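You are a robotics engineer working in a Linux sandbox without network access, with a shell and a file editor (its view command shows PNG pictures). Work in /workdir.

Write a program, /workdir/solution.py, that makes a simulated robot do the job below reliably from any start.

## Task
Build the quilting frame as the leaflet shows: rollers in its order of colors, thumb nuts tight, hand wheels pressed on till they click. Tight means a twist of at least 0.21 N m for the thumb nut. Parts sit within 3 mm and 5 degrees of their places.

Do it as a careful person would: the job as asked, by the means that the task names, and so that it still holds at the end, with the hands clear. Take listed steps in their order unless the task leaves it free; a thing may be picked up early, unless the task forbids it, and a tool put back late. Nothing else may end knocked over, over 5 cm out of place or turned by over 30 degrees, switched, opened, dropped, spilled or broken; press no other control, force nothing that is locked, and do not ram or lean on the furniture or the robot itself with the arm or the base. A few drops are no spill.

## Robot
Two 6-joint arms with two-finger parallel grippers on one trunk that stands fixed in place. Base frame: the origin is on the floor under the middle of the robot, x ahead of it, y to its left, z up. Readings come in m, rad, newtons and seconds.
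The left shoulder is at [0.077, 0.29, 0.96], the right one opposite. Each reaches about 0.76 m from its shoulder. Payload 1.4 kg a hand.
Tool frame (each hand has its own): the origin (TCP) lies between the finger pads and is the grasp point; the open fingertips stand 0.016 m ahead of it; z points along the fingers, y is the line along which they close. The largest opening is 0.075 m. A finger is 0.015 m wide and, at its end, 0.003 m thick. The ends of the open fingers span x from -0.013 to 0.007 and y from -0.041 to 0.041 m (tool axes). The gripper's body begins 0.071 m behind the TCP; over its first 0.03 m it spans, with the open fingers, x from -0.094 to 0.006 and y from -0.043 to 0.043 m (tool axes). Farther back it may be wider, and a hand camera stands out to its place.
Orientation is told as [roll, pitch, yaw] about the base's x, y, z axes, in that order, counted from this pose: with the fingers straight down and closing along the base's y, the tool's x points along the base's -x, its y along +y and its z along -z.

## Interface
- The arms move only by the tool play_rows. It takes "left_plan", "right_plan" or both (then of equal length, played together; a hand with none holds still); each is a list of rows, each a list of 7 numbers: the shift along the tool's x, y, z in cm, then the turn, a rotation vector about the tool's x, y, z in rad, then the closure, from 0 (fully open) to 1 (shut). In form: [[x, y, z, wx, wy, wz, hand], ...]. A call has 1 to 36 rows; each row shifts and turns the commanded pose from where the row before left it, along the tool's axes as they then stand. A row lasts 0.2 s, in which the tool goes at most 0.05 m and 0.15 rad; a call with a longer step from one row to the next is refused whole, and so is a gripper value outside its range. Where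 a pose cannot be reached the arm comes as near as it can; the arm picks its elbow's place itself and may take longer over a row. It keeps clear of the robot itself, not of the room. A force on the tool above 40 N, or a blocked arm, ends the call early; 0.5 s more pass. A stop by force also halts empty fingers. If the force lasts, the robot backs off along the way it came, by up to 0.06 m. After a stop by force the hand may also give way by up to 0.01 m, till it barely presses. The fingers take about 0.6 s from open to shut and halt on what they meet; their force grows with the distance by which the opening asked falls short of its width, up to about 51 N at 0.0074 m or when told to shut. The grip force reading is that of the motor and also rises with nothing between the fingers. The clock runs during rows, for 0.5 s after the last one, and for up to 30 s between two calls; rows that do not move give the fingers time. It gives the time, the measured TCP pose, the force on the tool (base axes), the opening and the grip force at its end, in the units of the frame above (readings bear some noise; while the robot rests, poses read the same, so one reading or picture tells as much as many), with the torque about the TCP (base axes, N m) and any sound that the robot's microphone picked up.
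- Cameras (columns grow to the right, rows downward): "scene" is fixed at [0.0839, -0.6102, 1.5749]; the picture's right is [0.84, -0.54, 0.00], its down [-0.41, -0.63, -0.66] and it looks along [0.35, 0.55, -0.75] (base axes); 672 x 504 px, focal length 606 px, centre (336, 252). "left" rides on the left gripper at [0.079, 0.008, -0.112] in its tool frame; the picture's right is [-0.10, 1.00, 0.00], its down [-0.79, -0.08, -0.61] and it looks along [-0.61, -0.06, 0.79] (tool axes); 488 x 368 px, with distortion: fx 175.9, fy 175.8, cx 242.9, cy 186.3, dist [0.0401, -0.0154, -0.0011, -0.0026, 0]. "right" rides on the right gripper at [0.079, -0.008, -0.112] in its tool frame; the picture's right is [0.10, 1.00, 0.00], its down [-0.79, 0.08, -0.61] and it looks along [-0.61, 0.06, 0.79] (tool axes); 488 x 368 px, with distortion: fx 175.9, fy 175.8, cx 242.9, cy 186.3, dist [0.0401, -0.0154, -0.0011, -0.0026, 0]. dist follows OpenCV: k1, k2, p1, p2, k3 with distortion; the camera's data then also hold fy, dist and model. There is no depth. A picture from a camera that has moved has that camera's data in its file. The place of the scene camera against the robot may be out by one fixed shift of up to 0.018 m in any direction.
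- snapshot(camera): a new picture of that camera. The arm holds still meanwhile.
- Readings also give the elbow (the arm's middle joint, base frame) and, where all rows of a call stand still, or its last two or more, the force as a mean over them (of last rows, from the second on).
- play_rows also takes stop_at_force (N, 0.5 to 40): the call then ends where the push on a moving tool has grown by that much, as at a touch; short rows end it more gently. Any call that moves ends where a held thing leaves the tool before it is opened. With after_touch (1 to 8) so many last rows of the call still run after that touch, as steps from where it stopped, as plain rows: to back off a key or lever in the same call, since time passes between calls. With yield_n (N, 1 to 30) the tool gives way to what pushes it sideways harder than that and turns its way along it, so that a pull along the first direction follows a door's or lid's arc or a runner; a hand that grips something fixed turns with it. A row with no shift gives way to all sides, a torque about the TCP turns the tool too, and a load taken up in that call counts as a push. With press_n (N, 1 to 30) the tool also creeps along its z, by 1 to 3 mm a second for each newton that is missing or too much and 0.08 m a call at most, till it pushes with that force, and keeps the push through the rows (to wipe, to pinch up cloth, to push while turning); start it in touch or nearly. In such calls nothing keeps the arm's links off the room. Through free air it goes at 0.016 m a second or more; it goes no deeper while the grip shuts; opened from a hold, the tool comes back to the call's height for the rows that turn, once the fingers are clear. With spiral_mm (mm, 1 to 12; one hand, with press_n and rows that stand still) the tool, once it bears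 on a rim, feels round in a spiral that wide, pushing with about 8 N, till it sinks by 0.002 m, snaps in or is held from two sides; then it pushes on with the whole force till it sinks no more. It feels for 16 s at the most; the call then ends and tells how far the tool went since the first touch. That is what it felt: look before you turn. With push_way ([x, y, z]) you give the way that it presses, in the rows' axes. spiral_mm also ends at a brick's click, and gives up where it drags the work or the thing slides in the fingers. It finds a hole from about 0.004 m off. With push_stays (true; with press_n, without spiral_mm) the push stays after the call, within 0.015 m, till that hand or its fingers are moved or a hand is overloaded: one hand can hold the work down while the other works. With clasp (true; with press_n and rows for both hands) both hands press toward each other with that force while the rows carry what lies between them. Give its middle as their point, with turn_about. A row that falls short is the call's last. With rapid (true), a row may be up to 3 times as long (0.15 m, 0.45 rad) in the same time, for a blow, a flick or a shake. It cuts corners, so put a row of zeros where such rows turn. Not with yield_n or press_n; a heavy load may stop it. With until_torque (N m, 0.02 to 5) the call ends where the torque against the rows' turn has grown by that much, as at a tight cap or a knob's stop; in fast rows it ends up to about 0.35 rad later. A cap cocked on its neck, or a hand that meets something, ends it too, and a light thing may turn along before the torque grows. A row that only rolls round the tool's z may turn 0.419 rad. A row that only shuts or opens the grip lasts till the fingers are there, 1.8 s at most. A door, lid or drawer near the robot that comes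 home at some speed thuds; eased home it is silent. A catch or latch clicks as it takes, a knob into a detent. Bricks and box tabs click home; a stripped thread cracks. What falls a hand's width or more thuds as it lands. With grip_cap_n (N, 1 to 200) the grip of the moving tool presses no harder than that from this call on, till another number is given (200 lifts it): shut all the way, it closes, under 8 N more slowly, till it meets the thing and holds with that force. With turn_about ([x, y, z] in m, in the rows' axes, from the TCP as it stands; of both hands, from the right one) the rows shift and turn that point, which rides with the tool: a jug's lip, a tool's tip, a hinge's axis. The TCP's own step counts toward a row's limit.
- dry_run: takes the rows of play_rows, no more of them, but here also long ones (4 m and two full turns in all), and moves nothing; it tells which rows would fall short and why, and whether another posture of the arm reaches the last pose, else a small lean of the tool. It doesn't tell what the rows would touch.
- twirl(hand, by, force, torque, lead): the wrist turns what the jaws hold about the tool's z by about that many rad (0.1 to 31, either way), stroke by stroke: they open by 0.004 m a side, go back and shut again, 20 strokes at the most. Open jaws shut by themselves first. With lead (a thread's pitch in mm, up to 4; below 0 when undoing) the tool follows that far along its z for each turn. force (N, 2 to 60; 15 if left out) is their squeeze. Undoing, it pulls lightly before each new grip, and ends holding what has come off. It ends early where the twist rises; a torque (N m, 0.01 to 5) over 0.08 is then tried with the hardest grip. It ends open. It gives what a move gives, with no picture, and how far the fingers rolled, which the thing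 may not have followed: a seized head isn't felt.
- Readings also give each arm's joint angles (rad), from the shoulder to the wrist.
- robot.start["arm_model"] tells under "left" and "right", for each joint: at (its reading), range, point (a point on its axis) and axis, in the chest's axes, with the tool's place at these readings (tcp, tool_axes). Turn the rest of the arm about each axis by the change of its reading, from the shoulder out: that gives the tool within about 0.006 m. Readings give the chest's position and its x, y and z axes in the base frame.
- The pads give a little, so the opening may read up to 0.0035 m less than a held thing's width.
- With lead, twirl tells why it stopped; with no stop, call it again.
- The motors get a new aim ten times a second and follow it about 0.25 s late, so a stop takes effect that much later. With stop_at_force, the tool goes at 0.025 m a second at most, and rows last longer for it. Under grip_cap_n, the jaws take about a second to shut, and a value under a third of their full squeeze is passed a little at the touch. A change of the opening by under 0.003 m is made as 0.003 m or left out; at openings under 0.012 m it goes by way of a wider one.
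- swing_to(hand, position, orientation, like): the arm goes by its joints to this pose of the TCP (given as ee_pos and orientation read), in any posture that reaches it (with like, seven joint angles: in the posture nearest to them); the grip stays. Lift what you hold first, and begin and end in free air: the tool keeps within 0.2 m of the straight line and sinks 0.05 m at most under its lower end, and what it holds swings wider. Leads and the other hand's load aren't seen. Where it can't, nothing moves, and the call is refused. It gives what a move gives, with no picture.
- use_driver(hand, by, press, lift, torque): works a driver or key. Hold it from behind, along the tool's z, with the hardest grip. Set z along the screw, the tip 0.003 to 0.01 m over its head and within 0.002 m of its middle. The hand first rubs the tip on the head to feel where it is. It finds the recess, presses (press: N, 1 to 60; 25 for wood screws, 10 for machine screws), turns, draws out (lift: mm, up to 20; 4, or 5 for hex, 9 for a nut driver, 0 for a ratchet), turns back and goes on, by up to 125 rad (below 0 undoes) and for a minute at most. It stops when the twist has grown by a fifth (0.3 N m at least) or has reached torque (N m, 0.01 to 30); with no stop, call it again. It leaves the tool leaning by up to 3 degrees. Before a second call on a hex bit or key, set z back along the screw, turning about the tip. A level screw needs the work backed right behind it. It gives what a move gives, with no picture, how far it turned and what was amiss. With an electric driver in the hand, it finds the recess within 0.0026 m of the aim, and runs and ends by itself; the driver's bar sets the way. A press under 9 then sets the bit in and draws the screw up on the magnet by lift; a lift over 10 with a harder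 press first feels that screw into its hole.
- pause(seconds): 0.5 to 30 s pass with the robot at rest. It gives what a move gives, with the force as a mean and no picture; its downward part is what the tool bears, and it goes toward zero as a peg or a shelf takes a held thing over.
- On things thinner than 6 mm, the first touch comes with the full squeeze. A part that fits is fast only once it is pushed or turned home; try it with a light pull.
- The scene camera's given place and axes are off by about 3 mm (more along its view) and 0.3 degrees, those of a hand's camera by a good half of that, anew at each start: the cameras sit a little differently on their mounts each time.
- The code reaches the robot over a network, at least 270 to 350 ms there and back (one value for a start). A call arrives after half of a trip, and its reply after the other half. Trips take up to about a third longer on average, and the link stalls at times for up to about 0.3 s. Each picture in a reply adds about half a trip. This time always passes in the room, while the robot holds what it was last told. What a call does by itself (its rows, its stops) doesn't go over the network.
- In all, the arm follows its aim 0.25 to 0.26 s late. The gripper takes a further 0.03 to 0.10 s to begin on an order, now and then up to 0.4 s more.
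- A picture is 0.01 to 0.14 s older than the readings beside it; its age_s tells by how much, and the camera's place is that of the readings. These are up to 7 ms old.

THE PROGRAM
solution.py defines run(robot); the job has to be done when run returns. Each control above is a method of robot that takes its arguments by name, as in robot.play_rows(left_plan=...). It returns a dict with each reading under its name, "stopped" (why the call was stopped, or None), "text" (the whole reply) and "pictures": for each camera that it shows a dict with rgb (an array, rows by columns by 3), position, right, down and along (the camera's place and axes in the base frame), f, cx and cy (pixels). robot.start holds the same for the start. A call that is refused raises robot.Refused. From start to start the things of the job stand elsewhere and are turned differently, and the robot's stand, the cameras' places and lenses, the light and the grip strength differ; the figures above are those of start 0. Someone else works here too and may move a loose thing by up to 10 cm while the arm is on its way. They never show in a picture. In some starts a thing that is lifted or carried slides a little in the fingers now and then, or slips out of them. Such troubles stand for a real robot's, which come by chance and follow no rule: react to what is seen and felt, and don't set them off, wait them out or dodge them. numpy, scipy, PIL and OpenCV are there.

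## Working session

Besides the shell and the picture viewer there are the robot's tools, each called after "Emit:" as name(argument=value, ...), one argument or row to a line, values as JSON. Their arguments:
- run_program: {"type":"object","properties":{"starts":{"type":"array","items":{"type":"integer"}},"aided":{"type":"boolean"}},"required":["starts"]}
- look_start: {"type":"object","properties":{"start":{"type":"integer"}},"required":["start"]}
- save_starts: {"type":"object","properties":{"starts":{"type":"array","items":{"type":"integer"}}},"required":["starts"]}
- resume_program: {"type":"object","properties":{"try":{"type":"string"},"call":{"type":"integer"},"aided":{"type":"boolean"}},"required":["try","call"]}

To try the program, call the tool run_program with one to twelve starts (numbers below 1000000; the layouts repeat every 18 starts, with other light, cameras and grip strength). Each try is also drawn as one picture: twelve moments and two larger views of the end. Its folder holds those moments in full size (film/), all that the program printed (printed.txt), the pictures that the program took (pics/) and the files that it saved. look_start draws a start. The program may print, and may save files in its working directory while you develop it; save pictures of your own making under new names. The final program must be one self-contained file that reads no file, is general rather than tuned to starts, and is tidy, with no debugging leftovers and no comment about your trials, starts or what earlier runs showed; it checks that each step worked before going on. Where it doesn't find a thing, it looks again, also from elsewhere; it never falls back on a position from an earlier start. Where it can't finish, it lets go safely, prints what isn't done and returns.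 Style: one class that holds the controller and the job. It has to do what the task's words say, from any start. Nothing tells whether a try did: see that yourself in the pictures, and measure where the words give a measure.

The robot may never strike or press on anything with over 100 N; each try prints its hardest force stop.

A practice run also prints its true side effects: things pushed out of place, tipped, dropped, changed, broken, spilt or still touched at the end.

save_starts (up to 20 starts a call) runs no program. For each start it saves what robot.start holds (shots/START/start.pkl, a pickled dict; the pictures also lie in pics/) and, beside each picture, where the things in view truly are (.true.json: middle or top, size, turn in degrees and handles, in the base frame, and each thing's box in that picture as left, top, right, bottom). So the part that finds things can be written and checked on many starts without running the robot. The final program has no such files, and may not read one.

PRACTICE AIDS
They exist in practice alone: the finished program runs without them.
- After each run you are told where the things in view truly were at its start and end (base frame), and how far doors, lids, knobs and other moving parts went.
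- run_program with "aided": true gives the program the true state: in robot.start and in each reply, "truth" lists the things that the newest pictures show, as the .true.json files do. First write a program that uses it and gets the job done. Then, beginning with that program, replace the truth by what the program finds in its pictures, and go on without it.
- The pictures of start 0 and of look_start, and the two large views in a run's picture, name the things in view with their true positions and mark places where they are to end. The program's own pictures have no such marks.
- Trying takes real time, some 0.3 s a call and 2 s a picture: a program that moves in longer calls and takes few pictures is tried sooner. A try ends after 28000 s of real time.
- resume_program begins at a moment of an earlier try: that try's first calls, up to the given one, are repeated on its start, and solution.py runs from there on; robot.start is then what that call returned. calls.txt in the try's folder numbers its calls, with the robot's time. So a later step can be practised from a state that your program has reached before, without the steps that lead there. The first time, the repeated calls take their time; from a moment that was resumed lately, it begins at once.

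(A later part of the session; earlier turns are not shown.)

```bash
cd /workdir; cat > dev/kin.py <<'E'
import numpy as np
from scipy.spatial.transform import Rotation as Ro
DOWN=np.diag([-1.,1.,-1.])
def Rx(a): c,s=np.cos(a),np.sin(a); return np.array([[1,0,0],[0,c,-s],[0,s,c]])
def Ry(a): c,s=np.cos(a),np.sin(a); return np.array([[c,0,s],[0,1,0],[-s,0,c]])
def Rz(a): c,s=np.cos(a),np.sin(a); return np.array([[c,-s,0],[s,c,0],[0,0,1]])
SG={'left':np.array([-1,1,1,1,1,1.]),'right':np.array([1,1,1,1,-1,-1.])}
Q0=np.array([0,0,np.pi/2,np.pi/2,np.pi/2,0])
LO=np.array([-2.58309,-1.53589,0.03491,-1.53589,0.03491,-2.05949]);HI=np.array([3.01942,2.05949,3.05433,1.53589,3.10669,2.05949])
BASE={'left':np.array([.06,.3,.96]),'right':np.array([.06,-.3,.96])}
def fk(h,q,all=False):
    a=(np.asarray(q)-Q0)*SG[h]
    R=Rz(a[0]);p=BASE[h]+R@[.02,0,0];P=[p]
    R=R@Ry(a[1]);p=p+R@[0,0,.264];P.append(p)
    R=R@Ry(a[2]);p=p+R@[.245,0,.06];P.append(p)
    R=R@Ry(a[3]);p=p+R@[0,0,-.074];P.append(p)
    R=R@Rx(a[4])@Rz(a[5]);p=p+R@[-.044,0,-.1663]
    T=np.eye(4);T[:3,:3]=R@DOWN;T[:3,3]=p
    return (T,P) if all else T
def ik(h,T):
    R=T[:3,:3]@DOWN;W=T[:3,3]-R@[-.044,0,-.1663]-BASE[h]
    a0=np.arctan2(W[1],W[0]);M=Rz(-a0)@R
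    a4=np.arcsin(np.clip(-M[1,2],-1,1));ph=np.arctan2(M[0,2],M[2,2]);a5=np.arctan2(M[1,0],M[1,1])
    J=Rz(-a0)@W-Ry(ph)@[0,0,-.074]-[.02,0,0]
    L1,L2=.264,np.hypot(.245,.06);d=np.hypot(J[0],J[2])
    if d>=L1+L2: return None
    g=np.arctan2(J[0],J[2]);al=np.arccos(np.clip((L1*L1+d*d-L2*L2)/(2*L1*d),-1,1));be=np.arccos(np.clip((d*d-L1*L1-L2*L2)/(2*L1*L2),-1,1))
    a1=g-al;a2=be-np.arctan2(.245,.06);a3=ph-a1-a2
    return np.array([a0,a1,a2,a3,a4,a5])*SG[h]+Q0
def margin(h,T):
    q=ik(h,T)
    if q is None: return -9
    return min((q-LO).min(),(HI-q).min(),q[2]-0.2402-0.25)
def pose(p,yaw,tilt,roll=0):
    T=np.eye(4);T[:3,:3]=Rz(yaw)@Ry(-tilt)@Rx(roll)@DOWN;T[:3,3]=p;return T
if __name__=='__main__':
    import pickle
    st=pickle.load(open('shots/0/start.pkl','rb'))
    for h in SG:
        q=np.array(st[h+'_joint angles'])[[0,1,3,4,5,6]];T=fk(h,q);print(T[:3,3],st[h+'_ee_pos'],ik(h,T)-q)
    def show(name,h,p):
        print(name,h,p,'D=%.3f'%np.linalg.norm((np.array(p)-BASE[h])[:2]))
        yaws=range(-180,180,10)
        print('     '+''.join('%-9d'%y for y in range(-180,180,30)))
        for t in range(-60,70,10):
            print('%4d '%t+''.join(' # ' if margin(h,pose(p,np.radians(y),np.radians(t)))>0.03 else ' . ' for y in yaws))
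    show('far right stud','right',[.645,-.105,.85])
    show('far nut','right',[.74,-.42,.75])
    show('wheel press','right',[.55,-.14,.80])
E
python3 dev/kin.py
```

```text
[0.30665483 0.13349407 1.00001549] [0.3066, 0.1331, 1.0] [ 0.00000000e+00  0.00000000e+00 -1.55431223e-15  1.55431223e-15
  0.00000000e+00  0.00000000e+00]
[ 0.25815612 -0.08822072  1.00052104] [0.2585, -0.0884, 1.0003] [ 0.00000000e+00 -5.55111512e-17 -4.44089210e-16  4.44089210e-16
  0.00000000e+00  0.00000000e+00]
far right stud right [0.645, -0.105, 0.85] D=0.617
     -180     -150     -120     -90      -60      -30      0        30       60       90       120      150      
 -60  .  .  .  .  .  .  .  .  #  .  .  .  .  .  .  .  .  .  .  .  .  .  .  .  .  .  .  .  .  .  .  .  .  .  .  . 
 -50  .  .  .  .  .  .  .  .  .  .  .  .  .  .  .  .  .  .  .  .  .  .  .  .  .  .  .  .  .  .  .  .  .  .  .  . 
 -40  .  .  .  .  .  .  .  .  .  .  .  .  .  .  .  .  .  .  .  .  .  .  .  .  .  .  .  .  .  .  .  .  .  .  .  . 
 -30  .  .  .  .  .  .  .  .  .  .  .  .  .  .  .  .  .  .  .  .  .  .  .  .  .  .  .  .  .  .  .  .  .  .  .  . 
 -20  .  .  .  .  .  .  .  .  .  .  .  .  .  .  .  .  .  .  .  .  .  .  .  .  .  .  .  .  .  .  .  .  .  .  .  . 
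 -10  .  .  .  .  .  .  .  .  .  .  .  .  .  .  .  .  .  .  .  .  .  .  .  .  .  .  .  .  .  .  .  .  .  .  .  . 
   0  .  .  .  .  .  .  .  .  .  .  .  .  .  .  .  .  .  .  .  .  .  .  .  .  .  .  .  .  .  .  .  .  .  .  .  . 
  10  .  .  .  .  .  .  .  .  .  .  .  .  .  .  .  .  .  .  .  .  .  .  .  .  .  .  .  .  .  .  .  .  .  .  .  . 
  20  .  .  .  .  .  .  .  .  .  .  .  .  .  .  .  .  .  .  .  .  .  .  .  .  .  .  .  .  .  .  .  .  .  .  .  . 
  30  .  .  .  .  .  .  .  .  .  .  .  .  .  .  .  .  .  .  .  .  .  .  .  .  .  .  .  .  .  .  .  .  .  .  .  . 
  40  .  .  .  .  .  .  .  .  .  .  .  .  .  .  .  .  .  #  #  #  #  #  #  #  .  .  .  .  .  .  .  .  .  .  .  . 
  50  .  .  .  .  .  .  .  .  .  .  .  .  .  .  .  #  #  #  #  #  #  #  #  #  #  #  .  .  .  .  .  .  .  .  .  . 
  60  .  .  .  .  .  .  .  .  .  .  .  .  .  .  #  #  #  #  #  #  #  #  #  #  #  #  .  .  .  .  .  .  .  .  .  . 
far nut right [0.74, -0.42, 0.75] D=0.691
     -180     -150     -120     -90      -60      -30      0        30       60       90       120      150      
 -60  .  .  .  .  .  .  .  .  .  .  .  .  .  .  .  .  .  .  .  .  .  .  .  .  .  .  .  .  .  .  .  .  .  .  .  . 
 -50  .  .  .  .  .  .  .  .  .  .  .  .  .  .  .  .  .  .  .  .  .  .  .  .  .  .  .  .  .  .  .  .  .  .  .  . 
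 -40  .  .  .  .  .  .  .  .  .  .  .  .  .  .  .  .  .  .  .  .  .  .  .  .  .  .  .  .  .  .  .  .  .  .  .  . 
 -30  .  .  .  .  .  .  .  .  .  .  .  .  .  .  .  .  .  .  .  .  .  .  .  .  .  .  .  .  .  .  .  .  .  .  .  . 
 -20  .  .  .  .  .  .  .  .  .  .  .  .  .  .  .  .  .  .  .  .  .  .  .  .  .  .  .  .  .  .  .  .  .  .  .  . 
 -10  .  .  .  .  .  .  .  .  .  .  .  .  .  .  .  .  .  .  .  .  .  .  .  .  .  .  .  .  .  .  .  .  .  .  .  . 
   0  .  .  .  .  .  .  .  .  .  .  .  .  .  .  .  .  .  .  .  .  .  .  .  .  .  .  .  .  .  .  .  .  .  .  .  . 
  10  .  .  .  .  .  .  .  .  .  .  .  .  .  .  .  .  .  .  .  .  .  .  .  .  .  .  .  .  .  .  .  .  .  .  .  . 
  20  .  .  .  .  .  .  .  .  .  .  .  .  .  .  .  .  .  .  .  .  .  .  .  .  .  .  .  .  .  .  .  .  .  .  .  . 
  30  .  .  .  .  .  .  .  .  .  .  .  .  .  .  .  .  .  .  .  .  .  .  .  .  .  .  .  .  .  .  .  .  .  .  .  . 
  40  .  .  .  .  .  .  .  .  .  .  .  .  .  .  .  .  .  .  .  .  .  .  .  .  .  .  .  .  .  .  .  .  .  .  .  . 
  50  .  .  .  .  .  .  .  .  .  .  .  .  .  .  .  .  .  .  .  .  .  .  .  .  .  .  .  .  .  .  .  .  .  .  .  . 
  60  .  .  .  .  .  .  .  .  .  .  .  .  .  .  #  #  #  #  #  #  #  .  .  .  .  .  .  .  .  .  .  .  .  .  .  . 
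wheel press right [0.55, -0.14, 0.8] D=0.515
     -180     -150     -120     -90      -60      -30      0        30       60       90       120      150      
 -60  .  .  .  .  .  .  .  .  #  #  .  .  .  .  .  .  .  .  .  .  .  .  .  .  .  .  .  .  .  .  #  #  #  .  .  . 
 -50  .  .  .  .  .  .  .  .  #  #  .  .  .  .  .  .  .  .  .  .  .  .  .  .  .  .  .  .  .  .  #  #  #  .  .  . 
 -40  .  .  .  .  .  .  .  .  #  #  #  .  .  .  .  .  .  .  .  .  .  .  .  .  .  .  .  .  .  .  #  #  #  .  .  . 
 -30  .  .  .  .  .  .  .  .  #  #  #  .  .  .  .  .  .  .  .  .  .  .  .  .  .  .  .  .  .  .  #  #  #  .  .  . 
 -20  .  .  .  .  .  .  .  .  #  #  #  .  .  .  .  .  .  .  .  .  .  .  .  .  .  .  .  .  .  #  #  #  #  .  .  . 
 -10  .  .  .  .  .  .  .  .  #  #  #  #  .  .  .  .  .  .  .  .  .  .  .  .  .  .  .  .  .  #  #  #  #  .  .  . 
   0  .  .  .  .  .  .  .  .  #  #  #  #  .  .  .  .  .  .  .  .  .  .  .  .  .  .  .  .  #  #  #  #  .  .  .  . 
  10  .  .  .  .  .  .  .  .  .  #  #  #  #  #  #  #  #  #  #  #  #  #  #  #  #  #  #  #  #  #  #  #  .  .  .  . 
  20  .  .  .  .  .  .  .  .  .  .  #  #  #  #  #  #  #  #  #  #  #  #  #  #  #  #  #  #  #  #  .  .  .  .  .  . 
  30  .  .  .  .  .  .  .  .  .  .  .  #  #  #  #  #  #  #  #  #  #  #  #  #  #  #  #  #  #  #  .  .  .  .  .  . 
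  40  .  .  .  .  .  .  .  .  .  .  .  #  #  #  #  #  #  #  #  #  #  #  #  #  #  #  #  #  #  .  .  .  .  .  .  . 
  50  .  .  .  .  .  .  .  .  .  .  .  .  #  #  #  #  #  #  #  #  #  #  #  #  #  #  #  #  #  .  .  .  .  .  .  . 
  60  .  .  .  .  .  .  .  .  .  .  .  .  #  #  #  #  #  #  #  #  #  #  #  #  #  #  #  #  #  .  .  .  .  .  .  . 
```

```bash
cd /workdir; cat > dev/ctl0.py <<'E'
import pickle,time
np.set_printoptions(precision=4,suppress=True,linewidth=170)
def meas(r,h):
    T=np.eye(4);T[:3,:3]=Ro.from_euler('xyz',r[h+'_orientation']).as_matrix()@DOWN;T[:3,3]=r[h+'_ee_pos'];return T
def qof(r,h): return np.array(r[h+'_joint angles'])[[0,1,3,4,5,6]]
class C:
    def __init__(s,robot):
        s.r=robot;s.last=robot.start;s.cmd={h:meas(robot.start,h) for h in SG};s.g={h:0. for h in SG};s.log=[];s.n=0
    def rows(s,A,B,g,step=.03,rot=.1,n=None):
        rv=Ro.from_matrix(A[:3,:3].T@B[:3,:3]).as_rotvec();d=B[:3,3]-A[:3,3]
        n=n or max(1,int(np.ceil(max(np.linalg.norm(d)/step,np.linalg.norm(rv)/rot))))
        out=[];R=A[:3,:3]
        for i in range(n):
            out.append([*(R.T@d/n*100),*(rv/n),g]);R=R@Ro.from_rotvec(rv/n).as_matrix()
        return [[float(x) for x in r] for r in out]
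    def move(s,h,T,g=None,step=.03,rot=.1,n=None,still=0,tag='',**kw):
        if g is not None: s.g[h]=g
        rows=s.rows(s.cmd[h],T,s.g[h],step,rot,n)+[[0,0,0,0,0,0,s.g[h]]]*still
        t0=time.time()
        for i in range(0,len(rows),36):
            r=s.r.play_rows(**{h+'_plan':rows[i:i+36]},**kw)
            if r['stopped']: break
        s.cmd[h]=T.copy();s.last=r;M=meas(r,h);qc=ik(h,T)
        print(tag,h,'t',r['t'],'wall %.1f'%(time.time()-t0),'stop',r['stopped'],'err mm',(M[:3,3]-T[:3,3])*1000,'dq mrad',None if qc is None else (qof(r,h)-qc)*1000,'F',r[h+'_ft_force'],'op',r[h+'_opening'],list(r.get('pictures',{})))
        s.log.append(('move',tag,h,T.copy(),{k:v for k,v in r.items() if k!='pictures'}))
        return r
    def snap(s,cam,tag=''):
        t0=time.time();r=s.r.snapshot(camera=cam);s.last=r
        s.log.append(('snap',tag,cam,r));print('snap',cam,tag,'wall %.1f'%(time.time()-t0));return r
    def save(s): pickle.dump(s.log,open('log.pkl','wb'))
E
cat > dev/e1.py <<'E'
def run(robot):
    c=C(robot);D=np.radians
    try:
        r=c.move('right',pose([.33,-.35,1.0],0,0));print(r['text'])
        c.move('left',pose([.33,.33,1.0],0,0))
        r=c.snap('scene');print(r['text'])
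        for h,sg in (('right',-1),('left',1)):
            for p,y,t in [([.45,.1,.93],0,10),([.48,.1,.88],0,15),([.50,.05,.88],-30,25),([.50,.2,.88],-80,0),([.5,.25,.86],0,15),([.5,.40,.84],0,15),([.45,.3,.9],0,0)]:
                c.move(h,pose([p[0],p[1]*sg,p[2]],D(y*sg),D(t)));c.snap(h)
            T=c.cmd[h].copy()
            for k in range(3): c.move(h,T,tag='still')
            for ax in range(3):
                for d in [1]*6+[-1]*8+[2]:
                    T=T.copy();T[ax,3]+=d*.001;c.move(h,T,tag='step%d %d'%(ax,d))
            c.move(h,pose([.33,.33*sg,1.0],0,0),g=1);c.snap(h)
    finally: c.save()
E
cat dev/kin.py | sed '/^if __name__/,$d' > dev/kin_.py; cat dev/kin_.py dev/ctl0.py dev/e1.py > solution.py
```

```text
(no output)
```

Emit:
run_program(
  starts=[2],
)

```text
start 2: the program ran to its end; ended at 156 s after 131 calls; force stops 0; side effects: none; picture: runs/003_start2/film.png
truly, at the start (base frame, m): frame base middle [0.559, -0.009, 0.792], turned -92.0 degrees; side cheek middle [0.54, -0.191, 0.767], turned -85.0 degrees; cap rail middle [0.597, -0.315, 0.747], turned -90.0 degrees; side cheek middle [0.56, -0.246, 0.767], turned -90.0 degrees; cap rail middle [0.543, -0.366, 0.747], turned -88.0 degrees; orange roller middle [0.563, 0.167, 0.76], turned -90.0 degrees; white roller middle [0.563, 0.271, 0.76], turned -90.0 degrees; blue roller middle [0.563, 0.219, 0.76], turned -90.0 degrees; washer middle [0.442, 0.421, 0.756], turned -8.0 degrees; washer middle [0.496, 0.413, 0.756], turned -8.0 degrees; washer middle [0.549, 0.406, 0.756], turned -8.0 degrees; washer middle [0.603, 0.398, 0.756], turned -8.0 degrees; hand wheel middle [0.422, 0.341, 0.749], turned 3.0 degrees; hand wheel middle [0.546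, 0.338, 0.749], turned -5.0 degrees; hand wheel middle [0.737, 0.354, 0.749], turned -27.0 degrees; thumb nut middle [0.448, -0.42, 0.748], turned 3.0 degrees
truly, at the end (base frame, m): frame base middle [0.559, -0.009, 0.792], turned -92.0 degrees; side cheek middle [0.54, -0.191, 0.767], turned -85.0 degrees; cap rail middle [0.597, -0.315, 0.747], turned -90.0 degrees; side cheek middle [0.56, -0.246, 0.767], turned -90.0 degrees; cap rail middle [0.543, -0.366, 0.747], turned -88.0 degrees; orange roller middle [0.563, 0.167, 0.76], turned -90.0 degrees; white roller middle [0.563, 0.271, 0.76], turned -90.0 degrees; blue roller middle [0.563, 0.219, 0.76], turned -90.0 degrees; washer middle [0.442, 0.421, 0.756], turned -8.0 degrees; washer middle [0.496, 0.413, 0.756], turned -8.0 degrees; washer middle [0.549, 0.406, 0.756], turned -8.0 degrees; washer middle [0.603, 0.398, 0.756], turned -8.0 degrees; hand wheel middle [0.422, 0.341, 0.749], turned 3.0 degrees; hand wheel middle [0.546, 0.338, 0.749], turned -5.0 degrees; hand wheel middle [0.737, 0.354, 0.749], turned -27.0 degrees; thumb nut middle [0.448, -0.42, 0.748], turned 3.0 degrees
 1 left t 138.2 wall 0.5 stop None err mm [-1.7 -1.  -1.3] dq mrad [ 2.     -5.0971 12.805  -6.3005 -4.7963 -3.    ] F [-2.0, -0.2, -0.8] op 0.075 []
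step2 1 left t 139.2 wall 0.5 stop None err mm [-0.6 -1.3 -1.4] dq mrad [ 2.     -4.6388 12.0341 -9.988  -4.7963 -3.    ] F [-2.9, 0.3, -1.1] op 0.075 []
step2 1 left t 140.3 wall 0.5 stop None err mm [-0.2 -1.4 -1.9] dq mrad [  2.      -4.196   14.2877 -13.6844  -4.7963  -3.    ] F [-3.0, 0.2, -0.3] op 0.075 []
step2 1 left t 141.6 wall 0.6 stop None err mm [-0.8 -1.1 -2.3] dq mrad [  2.      -4.7688  15.5659 -14.3897  -4.7963  -3.    ] F [-0.1, -0.9, -2.8] op 0.075 []
step2 1 left t 142.7 wall 0.5 stop None err mm [-0.2 -1.4 -2.2] dq mrad [  2.      -4.3574  14.869  -14.1042  -4.7963  -3.    ] F [-1.6, 0.4, -1.5] op 0.075 []
step2 1 left t 143.7 wall 0.6 stop None err mm [-0.4 -1.2 -2.5] dq mrad [  2.      -3.9619  15.197  -14.8278  -4.7963  -3.    ] F [-1.8, 0.2, -2.5] op 0.075 []
step2 -1 left t 144.8 wall 0.7 stop None err mm [ 0.  -1.4 -0.5] dq mrad [ 2.     -4.3574  7.869  -7.1042 -4.7963 -3.    ] F [-2.7, -0.2, -1.6] op 0.075 []
step2 -1 left t 145.9 wall 0.6 stop None err mm [-0.4 -1.2  0. ] dq mrad [ 2.     -4.7688  6.5659 -5.3897 -3.7963 -3.    ] F [3.8, 0.2, 0.8] op 0.075 []
step2 -1 left t 146.9 wall 0.6 stop None err mm [-0.1 -1.5  0.9] dq mrad [ 2.     -4.196   3.2877 -1.6844 -3.7963 -3.    ] F [0.4, 0.1, 0.0] op 0.075 []
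step2 -1 left t 148.0 wall 0.6 stop None err mm [-0.4 -1.5  1.5] dq mrad [ 2.     -4.6388  2.0341  0.012  -3.7963 -3.    ] F [2.2, -0.2, 0.7] op 0.075 []
step2 -1 left t 149.1 wall 0.5 stop None err mm [-1.6 -1.6  0.7] dq mrad [ 2.     -5.0971  5.805   0.6995 -3.7963 -3.    ] F [2.5, 0.7, 1.0] op 0.075 []
step2 -1 left t 150.2 wall 0.5 stop None err mm [-0.9 -1.8  1. ] dq mrad [ 3.     -5.5709  5.6001 -0.6218 -3.7963 -3.    ] F [1.5, 0.4, 1.4] op 0.075 []
step2 -1 left t 151.3 wall 0.6 stop None err mm [-1.4 -0.8  0.5] dq mrad [ 2.     -6.0601  8.4193 -0.9519 -3.7963 -3.    ] F [1.9, -0.1, 1.8] op 0.075 []
step2 -1 left t 152.4 wall 0.9 stop None err mm [-1.1 -1.2  1.4] dq mrad [ 2.     -6.5645  5.2624  0.7095 -3.7963 -3.    ] F [-0.5, 1.0, 0.8] op 0.075 []
step2 2 left t 153.5 wall 0.7 stop None err mm [-0.2 -1.6 -0.2] dq mrad [ 2.     -5.5709  7.6001 -7.6218 -3.7963 -3.    ] F [-6.4, -0.6, -1.3] op 0.075 []
 left t 155.6 wall 1.2 stop None err mm [ 4.  -0.1 -1.7] dq mrad [ -2.7477   7.6164  -4.252  -11.9571  -3.7963  11.2523] F [3.3, -0.4, 0.6] op 0.0 []
snap left  wall 0.7
```

```bash
cd /workdir; ls runs/003_start2 runs/003_start2/pics | head -40 | tr '\n' ' '; head -95 runs/003_start2/printed.txt | cut -c1-190; head -5 runs/003_start2/calls.txt
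```

```text
runs/003_start2: calls.txt film film.png log.pkl pics printed.txt solution.py  runs/003_start2/pics: 000_left.json 000_left.png 000_right.json 000_right.png 000_scene.json 000_scene.png 003_scene.json 003_scene.png 005_right.json 005_right.png 007_right.json 007_right.png 010_right.json 010_right.png 013_right.json 013_right.png 015_right.json 015_right.png 018_right.json 018_right.png 020_right.json 020_right.png 080_right.json 080_right.png 083_left.json 083_left.png 085_left.json 085_left.png 087_left.json 087_left.png  right t 2.1 wall 0.9 stop None err mm [ 0.1 -0.6  1.2] dq mrad [-1.0901 -6.2339  0.3716 -3.7304  5.2037 21.9099] F [-2.7, 0.8, -2.5] op 0.075 []
t: 2.1
left_ee_pos: [0.2988, 0.1491, 1.0004]
left_orientation: [-0.012, -0.002, -0.011]
left_ft_force: [0.1, -1.1, -0.5]
left_wrist_torque: [-0.02, 0.01, 0.03]
left_opening: 0.075
left_gripper_force: 0.0
left_joint angles: [0.487, 0.182, 0.0, 1.545, 1.408, 1.562, 0.476]
left_elbow: [0.1199, 0.2678, 1.22]
right_ee_pos: [0.3301, -0.3506, 1.0012]
right_orientation: [-0.007, -0.007, -0.024]
right_ft_force: [-2.7, 0.8, -2.5]
right_wrist_torque: [0.01, -0.05, -0.06]
right_opening: 0.075
right_gripper_force: 0.0
right_joint angles: [-0.159, 0.171, 0.0, 1.553, 1.408, 1.576, -0.136]
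right_elbow: [0.1239, -0.3098, 1.2198]
right joints allow a turn about the tool's z of: [2.269, -1.92]
chest position: [-0.0002, 0.0, 0.9598]
chest axes: [[1.0, 0.0, 0.0], [0.0, 1.0, 0.0], [0.0, 0.0, 1.0]]
 left t 4.4 wall 1.0 stop None err mm [ 0.2 -0.7  0.3] dq mrad [-2.7477  0.6164 -0.252  -1.9571 -1.7963 16.2523] F [-3.9, -0.1, -1.4] op 0.075 []
snap scene  wall 0.6
taken
 right t 7.8 wall 1.2 stop None err mm [-0.4  1.8  2.3] dq mrad [  1.7669  -6.9581   2.8481  -4.7213 -12.844  -17.1787] F [-4.4, -2.0, -0.6] op 0.075 []
snap right  wall 0.5
 right t 9.7 wall 0.6 stop None err mm [-7.8  0.5  3.3] dq mrad [ 4.0804 -4.2442 -6.3394 37.2968 -8.4199 11.401 ] F [-0.2, -1.2, 1.3] op 0.075 []
snap right  wall 0.5
 right t 12.3 wall 0.9 stop None err mm [-2.8 -4.1 -2.8] dq mrad [-3.2539  0.9208  6.4138 12.3947  8.3077 20.6568] F [6.4, 3.6, 1.1] op 0.075 []
snap right  wall 0.5
 right t 15.8 wall 1.4 stop None err mm [0.8 1.6 0.3] dq mrad [-0.8784 -1.1092  0.1652 -7.6487 -6.7963 16.385 ] F [1.0, 1.0, 0.3] op 0.075 []
snap right  wall 0.7
 right t 20.2 wall 1.7 stop None err mm [-3.8 -0.4 -2.4] dq mrad [ -0.2891   7.1801  -2.9572  16.3806  -8.0592 -25.4601] F [6.1, 0.6, -1.3] op 0.075 []
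snap right  wall 0.5
 right t 22.8 wall 0.9 stop None err mm [-1.7  0.9  1. ] dq mrad [ 3.7426 -5.3224  4.6474  2.6399 11.6622 21.3584] F [-6.3, 1.6, 0.5] op 0.075 []
snap right  wall 0.6
 right t 25.2 wall 0.9 stop None err mm [ 5.1  0.1 -3.1] dq mrad [ -2.       3.4291   4.6001 -26.6218  -8.7963 -19.    ] F [-2.0, -0.4, -0.3] op 0.075 []
snap right  wall 0.5
still right t 26.9 wall 0.5 stop None err mm [ 1.4  0.3 -2.3] dq mrad [  0.       1.4291   4.6001 -11.6218  -4.7963 -12.    ] F [2.5, 0.1, -1.3] op 0.075 []
still right t 28.0 wall 0.4 stop None err mm [ 1.4  0.3 -2.3] dq mrad [  0.       1.4291   4.6001 -11.6218  -4.7963 -12.    ] F [2.7, -0.4, -1.8] op 0.075 []
still right t 29.1 wall 0.7 stop None err mm [ 1.4  0.3 -2.2] dq mrad [  0.       1.4291   4.6001 -11.6218  -4.7963 -12.    ] F [3.1, -0.5, -0.2] op 0.075 []
step0 1 right t 30.2 wall 0.5 stop None err mm [ 0.8  0.2 -1.3] dq mrad [  0.      -3.0226   7.9572 -10.5272  -4.7963 -12.    ] F [-4.0, -0.1, -2.2] op 0.075 []
step0 1 right t 31.3 wall 0.5 stop None err mm [1.4 0.  0.2] dq mrad [ -2.      -5.4966   6.3667 -12.4627  -4.7963 -12.    ] F [-6.7, 0.2, -1.7] op 0.075 []
step0 1 right t 32.4 wall 0.5 stop None err mm [1.6 0.4 1.2] dq mrad [  0.      -5.9935   5.8298  -9.429   -4.7963 -10.    ] F [-6.6, -0.2, -1.2] op 0.075 []
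step0 1 right t 33.4 wall 0.5 stop None err mm [0.6 0.2 1.1] dq mrad [  0.     -10.5139  11.3477 -12.4264  -4.7963 -10.    ] F [-7.2, -0.5, -1.4] op 0.075 []
step0 1 right t 34.5 wall 0.7 stop None err mm [0.7 0.1 1.2] dq mrad [  0.     -10.0585  11.9216 -12.4558  -4.7963 -10.    ] F [-6.2, -0.6, -0.4] op 0.075 []
step0 1 right t 35.6 wall 0.5 stop None err mm [0.4 0.  1. ] dq mrad [ -2.     -11.6278  12.5529 -13.5178  -4.7963 -10.    ] F [-7.3, -0.1, -2.9] op 0.075 []
step0 -1 right t 36.7 wall 0.4 stop None err mm [ 0.9 -0.1  0.6] dq mrad [  0.      -7.0585   6.9216 -10.4558  -4.7963 -10.    ] F [1.7, 0.1, 0.6] op 0.075 []
step0 -1 right t 37.8 wall 0.5 stop None err mm [ 1.5 -0.1  0.3] dq mrad [  0.      -2.5139   0.3477  -7.4264  -4.7963 -10.    ] F [2.4, 0.8, 0.7] op 0.075 []
step0 -1 right t 38.9 wall 0.5 stop None err mm [ 0.2  0.2 -1.2] dq mrad [  0.       1.0065   1.8298  -4.429   -4.7963 -10.    ] F [6.1, -0.9, 0.6] op 0.075 []
step0 -1 right t 40.0 wall 0.7 stop None err mm [-0.8  0.  -1.7] dq mrad [  0.       1.5034   3.3667  -1.4627  -4.7963 -10.    ] F [7.9, 0.4, 0.4] op 0.075 []
step0 -1 right t 41.0 wall 0.4 stop None err mm [-1.  -0.1 -1.1] dq mrad [ -2.       0.9774   2.9572   1.4728  -4.7963 -10.    ] F [7.9, 0.0, 0.8] op 0.075 []
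step0 -1 right t 42.2 wall 0.6 stop None err mm [-0.9  0.3 -1.9] dq mrad [  0.       3.4291   0.6001   0.3782  -4.7963 -10.    ] F [7.4, 0.5, 0.3] op 0.075 []
step0 -1 right t 43.3 wall 0.5 stop None err mm [-1.3  0.2 -1.4] dq mrad [  0.       2.859    4.2943   2.254   -4.7963 -10.    ] F [7.3, -0.1, 0.7] op 0.075 []
step0 -1 right t 44.4 wall 0.5 stop None err mm [-0.8 -0.1 -1.9] dq mrad [ -2.       5.2678   0.0387   1.1008  -4.7963 -10.    ] F [7.1, 0.3, 0.6] op 0.075 []
step0 2 right t 45.5 wall 0.8 stop None err mm [-1.3 -0.1 -0.6] dq mrad [ -2.      -3.5709   9.6001  -4.6218  -4.7963 -10.    ] F [-4.5, -0.7, -1.1] op 0.075 []
step1 1 right t 46.6 wall 0.5 stop None err mm [-0.3  0.4  0.1] dq mrad [  0.6959  -3.576    5.6085  -4.6252  -4.7963 -11.3041] F [0.1, -0.8, -0.2] op 0.075 []
step1 1 right t 47.9 wall 0.5 stop None err mm [-0.3 -0.3  0.1] dq mrad [ -1.6083  -3.5914   5.6339  -4.6351  -4.7963 -11.6083] F [1.4, -0.8, 0.7] op 0.075 []
step1 1 right t 48.9 wall 0.5 stop None err mm [-0.4 -0.1  0.1] dq mrad [-1.9123 -3.617   5.6761 -4.6518 -4.7963 -9.9123] F [0.3, 0.4, -0.1] op 0.075 []
step1 1 right t 50.0 wall 0.5 stop None err mm [-0.4 -1.1  0.1] dq mrad [ -2.2163  -3.6528   5.7352  -4.6751  -4.7963 -12.2163] F [1.0, -0.8, -0.7] op 0.075 []
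step1 1 right t 51.1 wall 0.6 stop None err mm [-0.2 -0.9  0. ] dq mrad [ -2.5202  -3.6988   5.8113  -4.7051  -4.7963 -13.5202] F [0.3, -0.9, -0.3] op 0.075 []
step1 1 right t 52.2 wall 0.5 stop None err mm [-0.4 -0.9  0.1] dq mrad [ -3.824   -3.7551   5.9042  -4.7417  -4.7963 -11.824 ] F [-0.1, 0.8, -0.3] op 0.075 []
step1 -1 right t 53.2 wall 0.5 stop None err mm [-0.2 -0.5  0. ] dq mrad [-2.5202 -3.6988  4.8113 -4.7051 -4.7963 -9.5202] F [-4.5, -0.5, -1.2] op 0.075 []
step1 -1 right t 54.3 wall 0.5 stop None err mm [-0.1  0.1  0.1] dq mrad [-0.2163 -3.6528  4.7352 -4.6751 -4.7963 -7.2163] F [2.2, -0.1, 0.6] op 0.075 []
step1 -1 right t 55.3 wall 0.5 stop None err mm [-0.2  0.8  0.2] dq mrad [ 0.0877 -3.617   4.6761 -4.6518 -4.7963 -4.9123] F [1.4, 0.1, 0.5] op 0.075 []
step1 -1 right t 56.5 wall 0.8 stop None err mm [-0.2  0.4  0.1] dq mrad [-1.6083 -3.5914  5.6339 -4.6351 -4.7963 -2.6083] F [-3.2, 0.6, -1.4] op 0.075 []
step1 -1 right t 57.5 wall 0.5 stop None err mm [-0.1  1.2  0.1] dq mrad [ 0.6959 -3.576   5.6085 -4.6252 -4.7963 -0.3041] F [-1.0, 0.6, -0.2] op 0.075 []
step1 -1 right t 58.6 wall 0.5 stop None err mm [-0.8  1.8 -0.4] dq mrad [ 3.     -3.5709  5.6001 -4.6218 -4.7963  2.    ] F [-3.6, 0.6, -1.8] op 0.075 []
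step1 -1 right t 59.6 wall 0.5 stop None err mm [-0.6  1.2 -0.1] dq mrad [ 0.3041 -3.576   7.6085 -4.6252 -3.7963  2.3041] F [-0.6, 0.8, -1.2] op 0.075 []
step1 -1 right t 60.7 wall 0.5 stop None err mm [-1.2  1.8 -0.5] dq mrad [ 2.6083 -5.5914  9.6339 -4.6351 -3.7963  4.6083] F [3.5, -0.6, 0.8] op 0.075 []
step1 2 right t 61.9 wall 0.8 stop None err mm [-2.4  0.4 -1.5] dq mrad [ 0.     -5.5709 14.6001 -6.6218 -3.7963  0.    ] F [5.7, -0.3, -0.4] op 0.075 []
step2 1 right t 62.9 wall 0.5 stop None err mm [-1.3  1.1 -1.5] dq mrad [ 0.     -5.0971 12.805  -8.3005 -3.7963  0.    ] F [-1.7, -0.9, -0.8] op 0.075 []
step2 1 right t 64.0 wall 0.5 stop None err mm [-1.   0.7 -2. ] dq mrad [  0.      -4.6388  14.0341 -11.988   -3.7963   0.    ] F [-2.6, 0.7, -1.6] op 0.075 []
step2 1 right t 65.0 wall 0.5 stop None err mm [-0.7  0.8 -2.2] dq mrad [  0.      -4.196   15.2877 -13.6844  -3.7963   0.    ] F [-1.4, -0.4, -2.4] op 0.075 []
step2 1 right t 66.1 wall 0.5 stop None err mm [ 0.   1.  -1.8] dq mrad [  0.      -3.7688  11.5659 -14.3897  -3.7963   0.    ] F [-2.5, -0.5, -1.6] op 0.075 []
step2 1 right t 67.2 wall 0.7 stop None err mm [ 0.5  0.2 -0.7] dq mrad [-2.     -3.3574  6.869  -9.1042 -3.7963  0.    ] F [-3.2, -0.2, -1.7] op 0.075 []
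step2 1 right t 68.2 wall 0.5 stop None err mm [ 0.3  0.2 -1.6] dq mrad [ -2.      -2.9619  10.197  -10.8278  -3.7963   0.    ] F [-2.3, 0.6, -1.4] op 0.075 []
step2 -1 right t 69.3 wall 0.6 stop None err mm [ 0.6  0.3 -0.5] dq mrad [-2.     -3.3574  4.869  -7.1042 -3.7963  0.    ] F [-3.4, -0.9, -1.9] op 0.075 []
step2 -1 right t 70.4 wall 0.5 stop None err mm [0.1 0.6 0.1] dq mrad [ 0.     -3.7688  4.5659 -5.3897 -3.7963  0.    ] F [4.2, -0.4, 0.7] op 0.075 []
step2 -1 right t 71.5 wall 0.5 stop None err mm [-2.2  0.6 -0.8] dq mrad [ 0.     -4.196  10.2877 -1.6844 -3.7963  0.    ] F [4.7, 0.4, 0.6] op 0.075 []
step2 -1 right t 72.6 wall 0.7 stop None err mm [-1.9  0.3 -0.1] dq mrad [-2.     -4.6388  7.0341  0.012  -3.7963  0.    ] F [2.3, -0.4, 0.6] op 0.075 []
step2 -1 right t 73.6 wall 0.5 stop None err mm [-1.6  0.3  0.4] dq mrad [-2.     -5.0971  7.805   0.6995 -3.7963  0.    ] F [4.0, 0.1, 1.0] op 0.075 []
step2 -1 right t 74.8 wall 0.5 stop None err mm [-1.9  0.8 -0.5] dq mrad [ 0.     -5.5709 11.6001 -2.6218 -3.7963  0.    ] F [3.5, -0.3, -0.1] op 0.075 []
step2 -1 right t 75.9 wall 0.5 stop None err mm [-2.4  0.1 -0.2] dq mrad [ 0.     -6.0601 11.4193 -2.9519 -3.7963  0.    ] F [3.6, 0.2, 0.7] op 0.075 []
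step2 -1 right t 76.9 wall 0.5 stop None err mm [-2.   0.6  0.5] dq mrad [ 0.     -6.5645  8.2624 -0.2905 -3.7963  0.    ] F [-4.2, 0.6, -1.5] op 0.075 []
step2 2 right t 78.0 wall 0.7 stop None err mm [-0.8  0.7 -0.6] dq mrad [ 0.     -5.5709 11.6001 -6.6218 -3.7963  0.    ] F [-3.6, 0.6, -2.1] op 0.075 []
 right t 80.1 wall 1.0 stop None err mm [4.7 0.2 0.9] dq mrad [  1.2523   8.6164 -16.252   -2.9571   0.2037   8.2523] F [3.3, 0.3, 1.6] op 0.0 []
snap right  wall 0.6
 left t 83.3 wall 1.3 stop None err mm [ 1.  -2.5  0.2] dq mrad [ -2.2331   7.0419 -11.1519   0.2787 -17.844  -13.1787] F [-4.3, 2.2, -1.0] op 0.075 []
snap left  wall 0.7
 left t 85.3 wall 0.8 stop None err mm [-1.8 -3.5  1.1] dq mrad [  4.0804   6.7558 -13.3394  14.2968  -8.4199  15.401 ] F [0.0, -0.1, 2.3] op 0.075 []
snap left  wall 0.5
 left t 87.9 wall 1.0 stop None err mm [-4.1  2.3 -3.1] dq mrad [ 1.7461  2.9208  4.4138 12.3947 13.3077 27.6568] F [3.4, -2.6, -0.7] op 0.075 []
snap left  wall 0.6
 left t 91.3 wall 1.2 stop None err mm [ 0.5 -3.5 -0.5] dq mrad [  1.1216  -4.1092   7.1652 -17.6487 -15.7963  30.385 ] F [-7.1, 1.7, -0.3] op 0.075 []
1 2.1 s play_rows
2 4.4 s play_rows
3 4.8 s snapshot
4 7.8 s play_rows
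5 8.2 s snapshot
```

```bash
cd /workdir; cat > dev/mont.py <<'E'
import sys,cv2,numpy as np,glob,os
def mont(files,out='v/a.png',cols=3,scale=1.0,flip=True):
    ims=[]
    for f in files:
        im=cv2.imread(f) if isinstance(f,str) else f
        if flip and im.shape[0]==368: im=im[::-1,::-1].copy()
        im=cv2.resize(im,(int(488*scale),int(368*scale)),interpolation=cv2.INTER_CUBIC)
        if isinstance(f,str): cv2.putText(im,os.path.basename(f)[:-4],(5,18),0,.55,(0,255,255),1)
        ims.append(im)
    while len(ims)%cols: ims.append(ims[0]*0)
    cv2.imwrite(out,np.vstack([np.hstack(ims[i:i+cols]) for i in range(0,len(ims),cols)]))
if __name__=='__main__':
    d=sys.argv[1];cols=int(sys.argv[2]);sc=float(sys.argv[3])
    fs=[f for p in sys.argv[4:] for f in sorted(glob.glob(f'{d}/pics/{p}*.png'))]
    mont(fs,cols=cols,scale=sc)
E
python3 dev/mont.py runs/003_start2 3 1.35 005 007 010 013 015 018 020 080 003; ls runs/003_start2/pics/*left.png
```

```text
runs/003_start2/pics/000_left.png
runs/003_start2/pics/083_left.png
runs/003_start2/pics/085_left.png
runs/003_start2/pics/087_left.png
runs/003_start2/pics/090_left.png
runs/003_start2/pics/092_left.png
runs/003_start2/pics/095_left.png
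runs/003_start2/pics/097_left.png
runs/003_start2/pics/155_left.png
```

View /workdir/v/a.png

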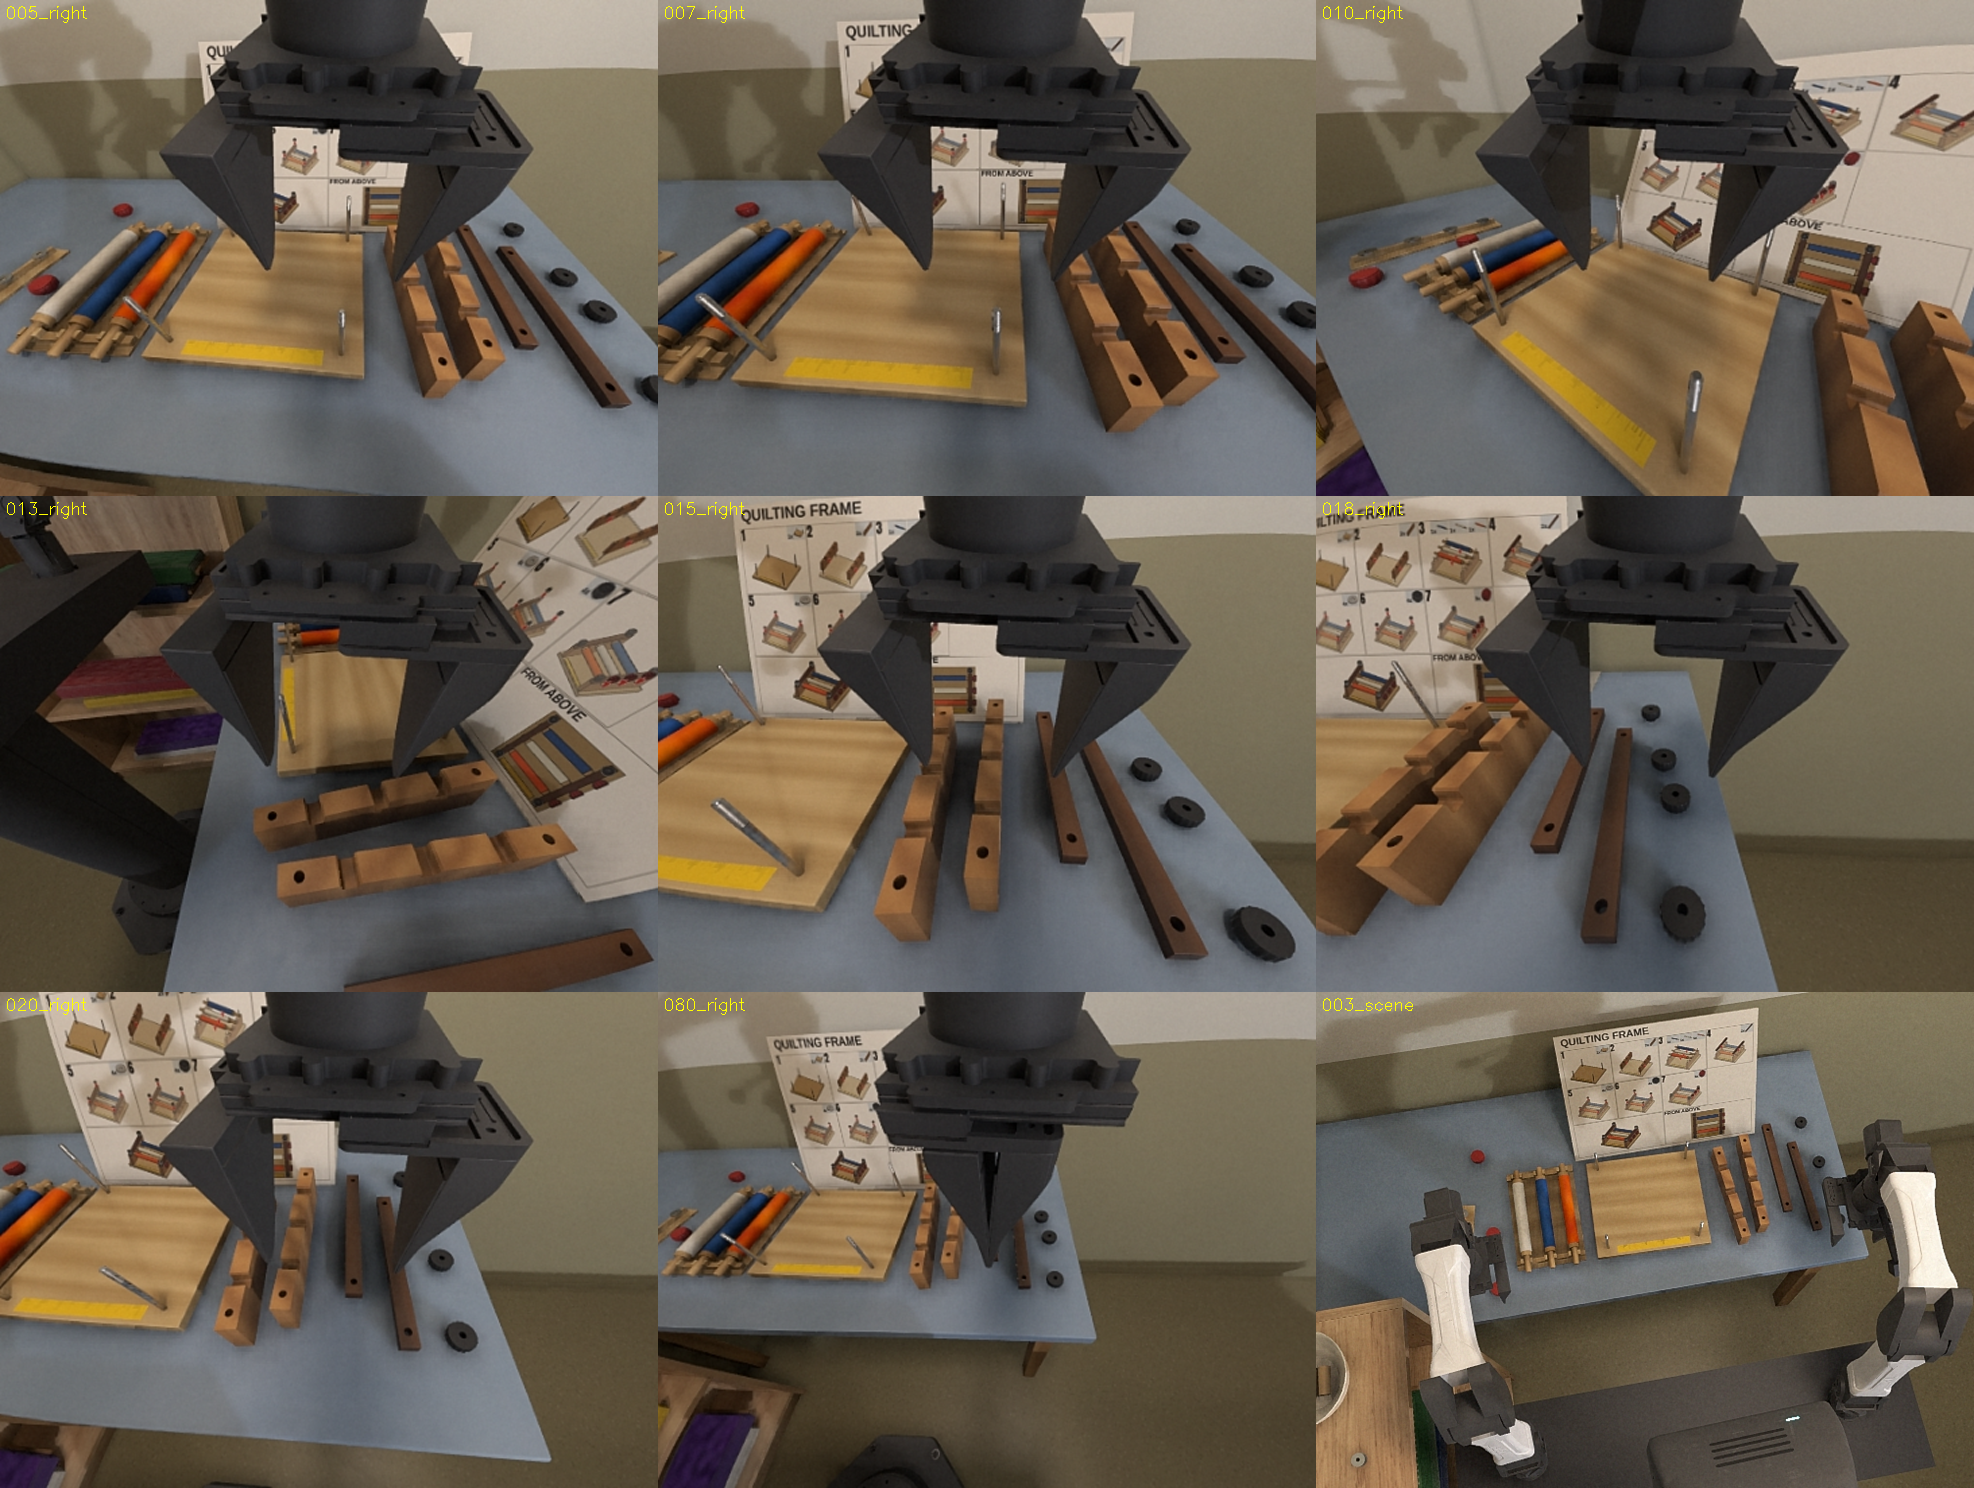

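```bash
cd /workdir; python3 dev/mont.py runs/003_start2 2 2 090 092 095 087
```

```text
(no output)
```

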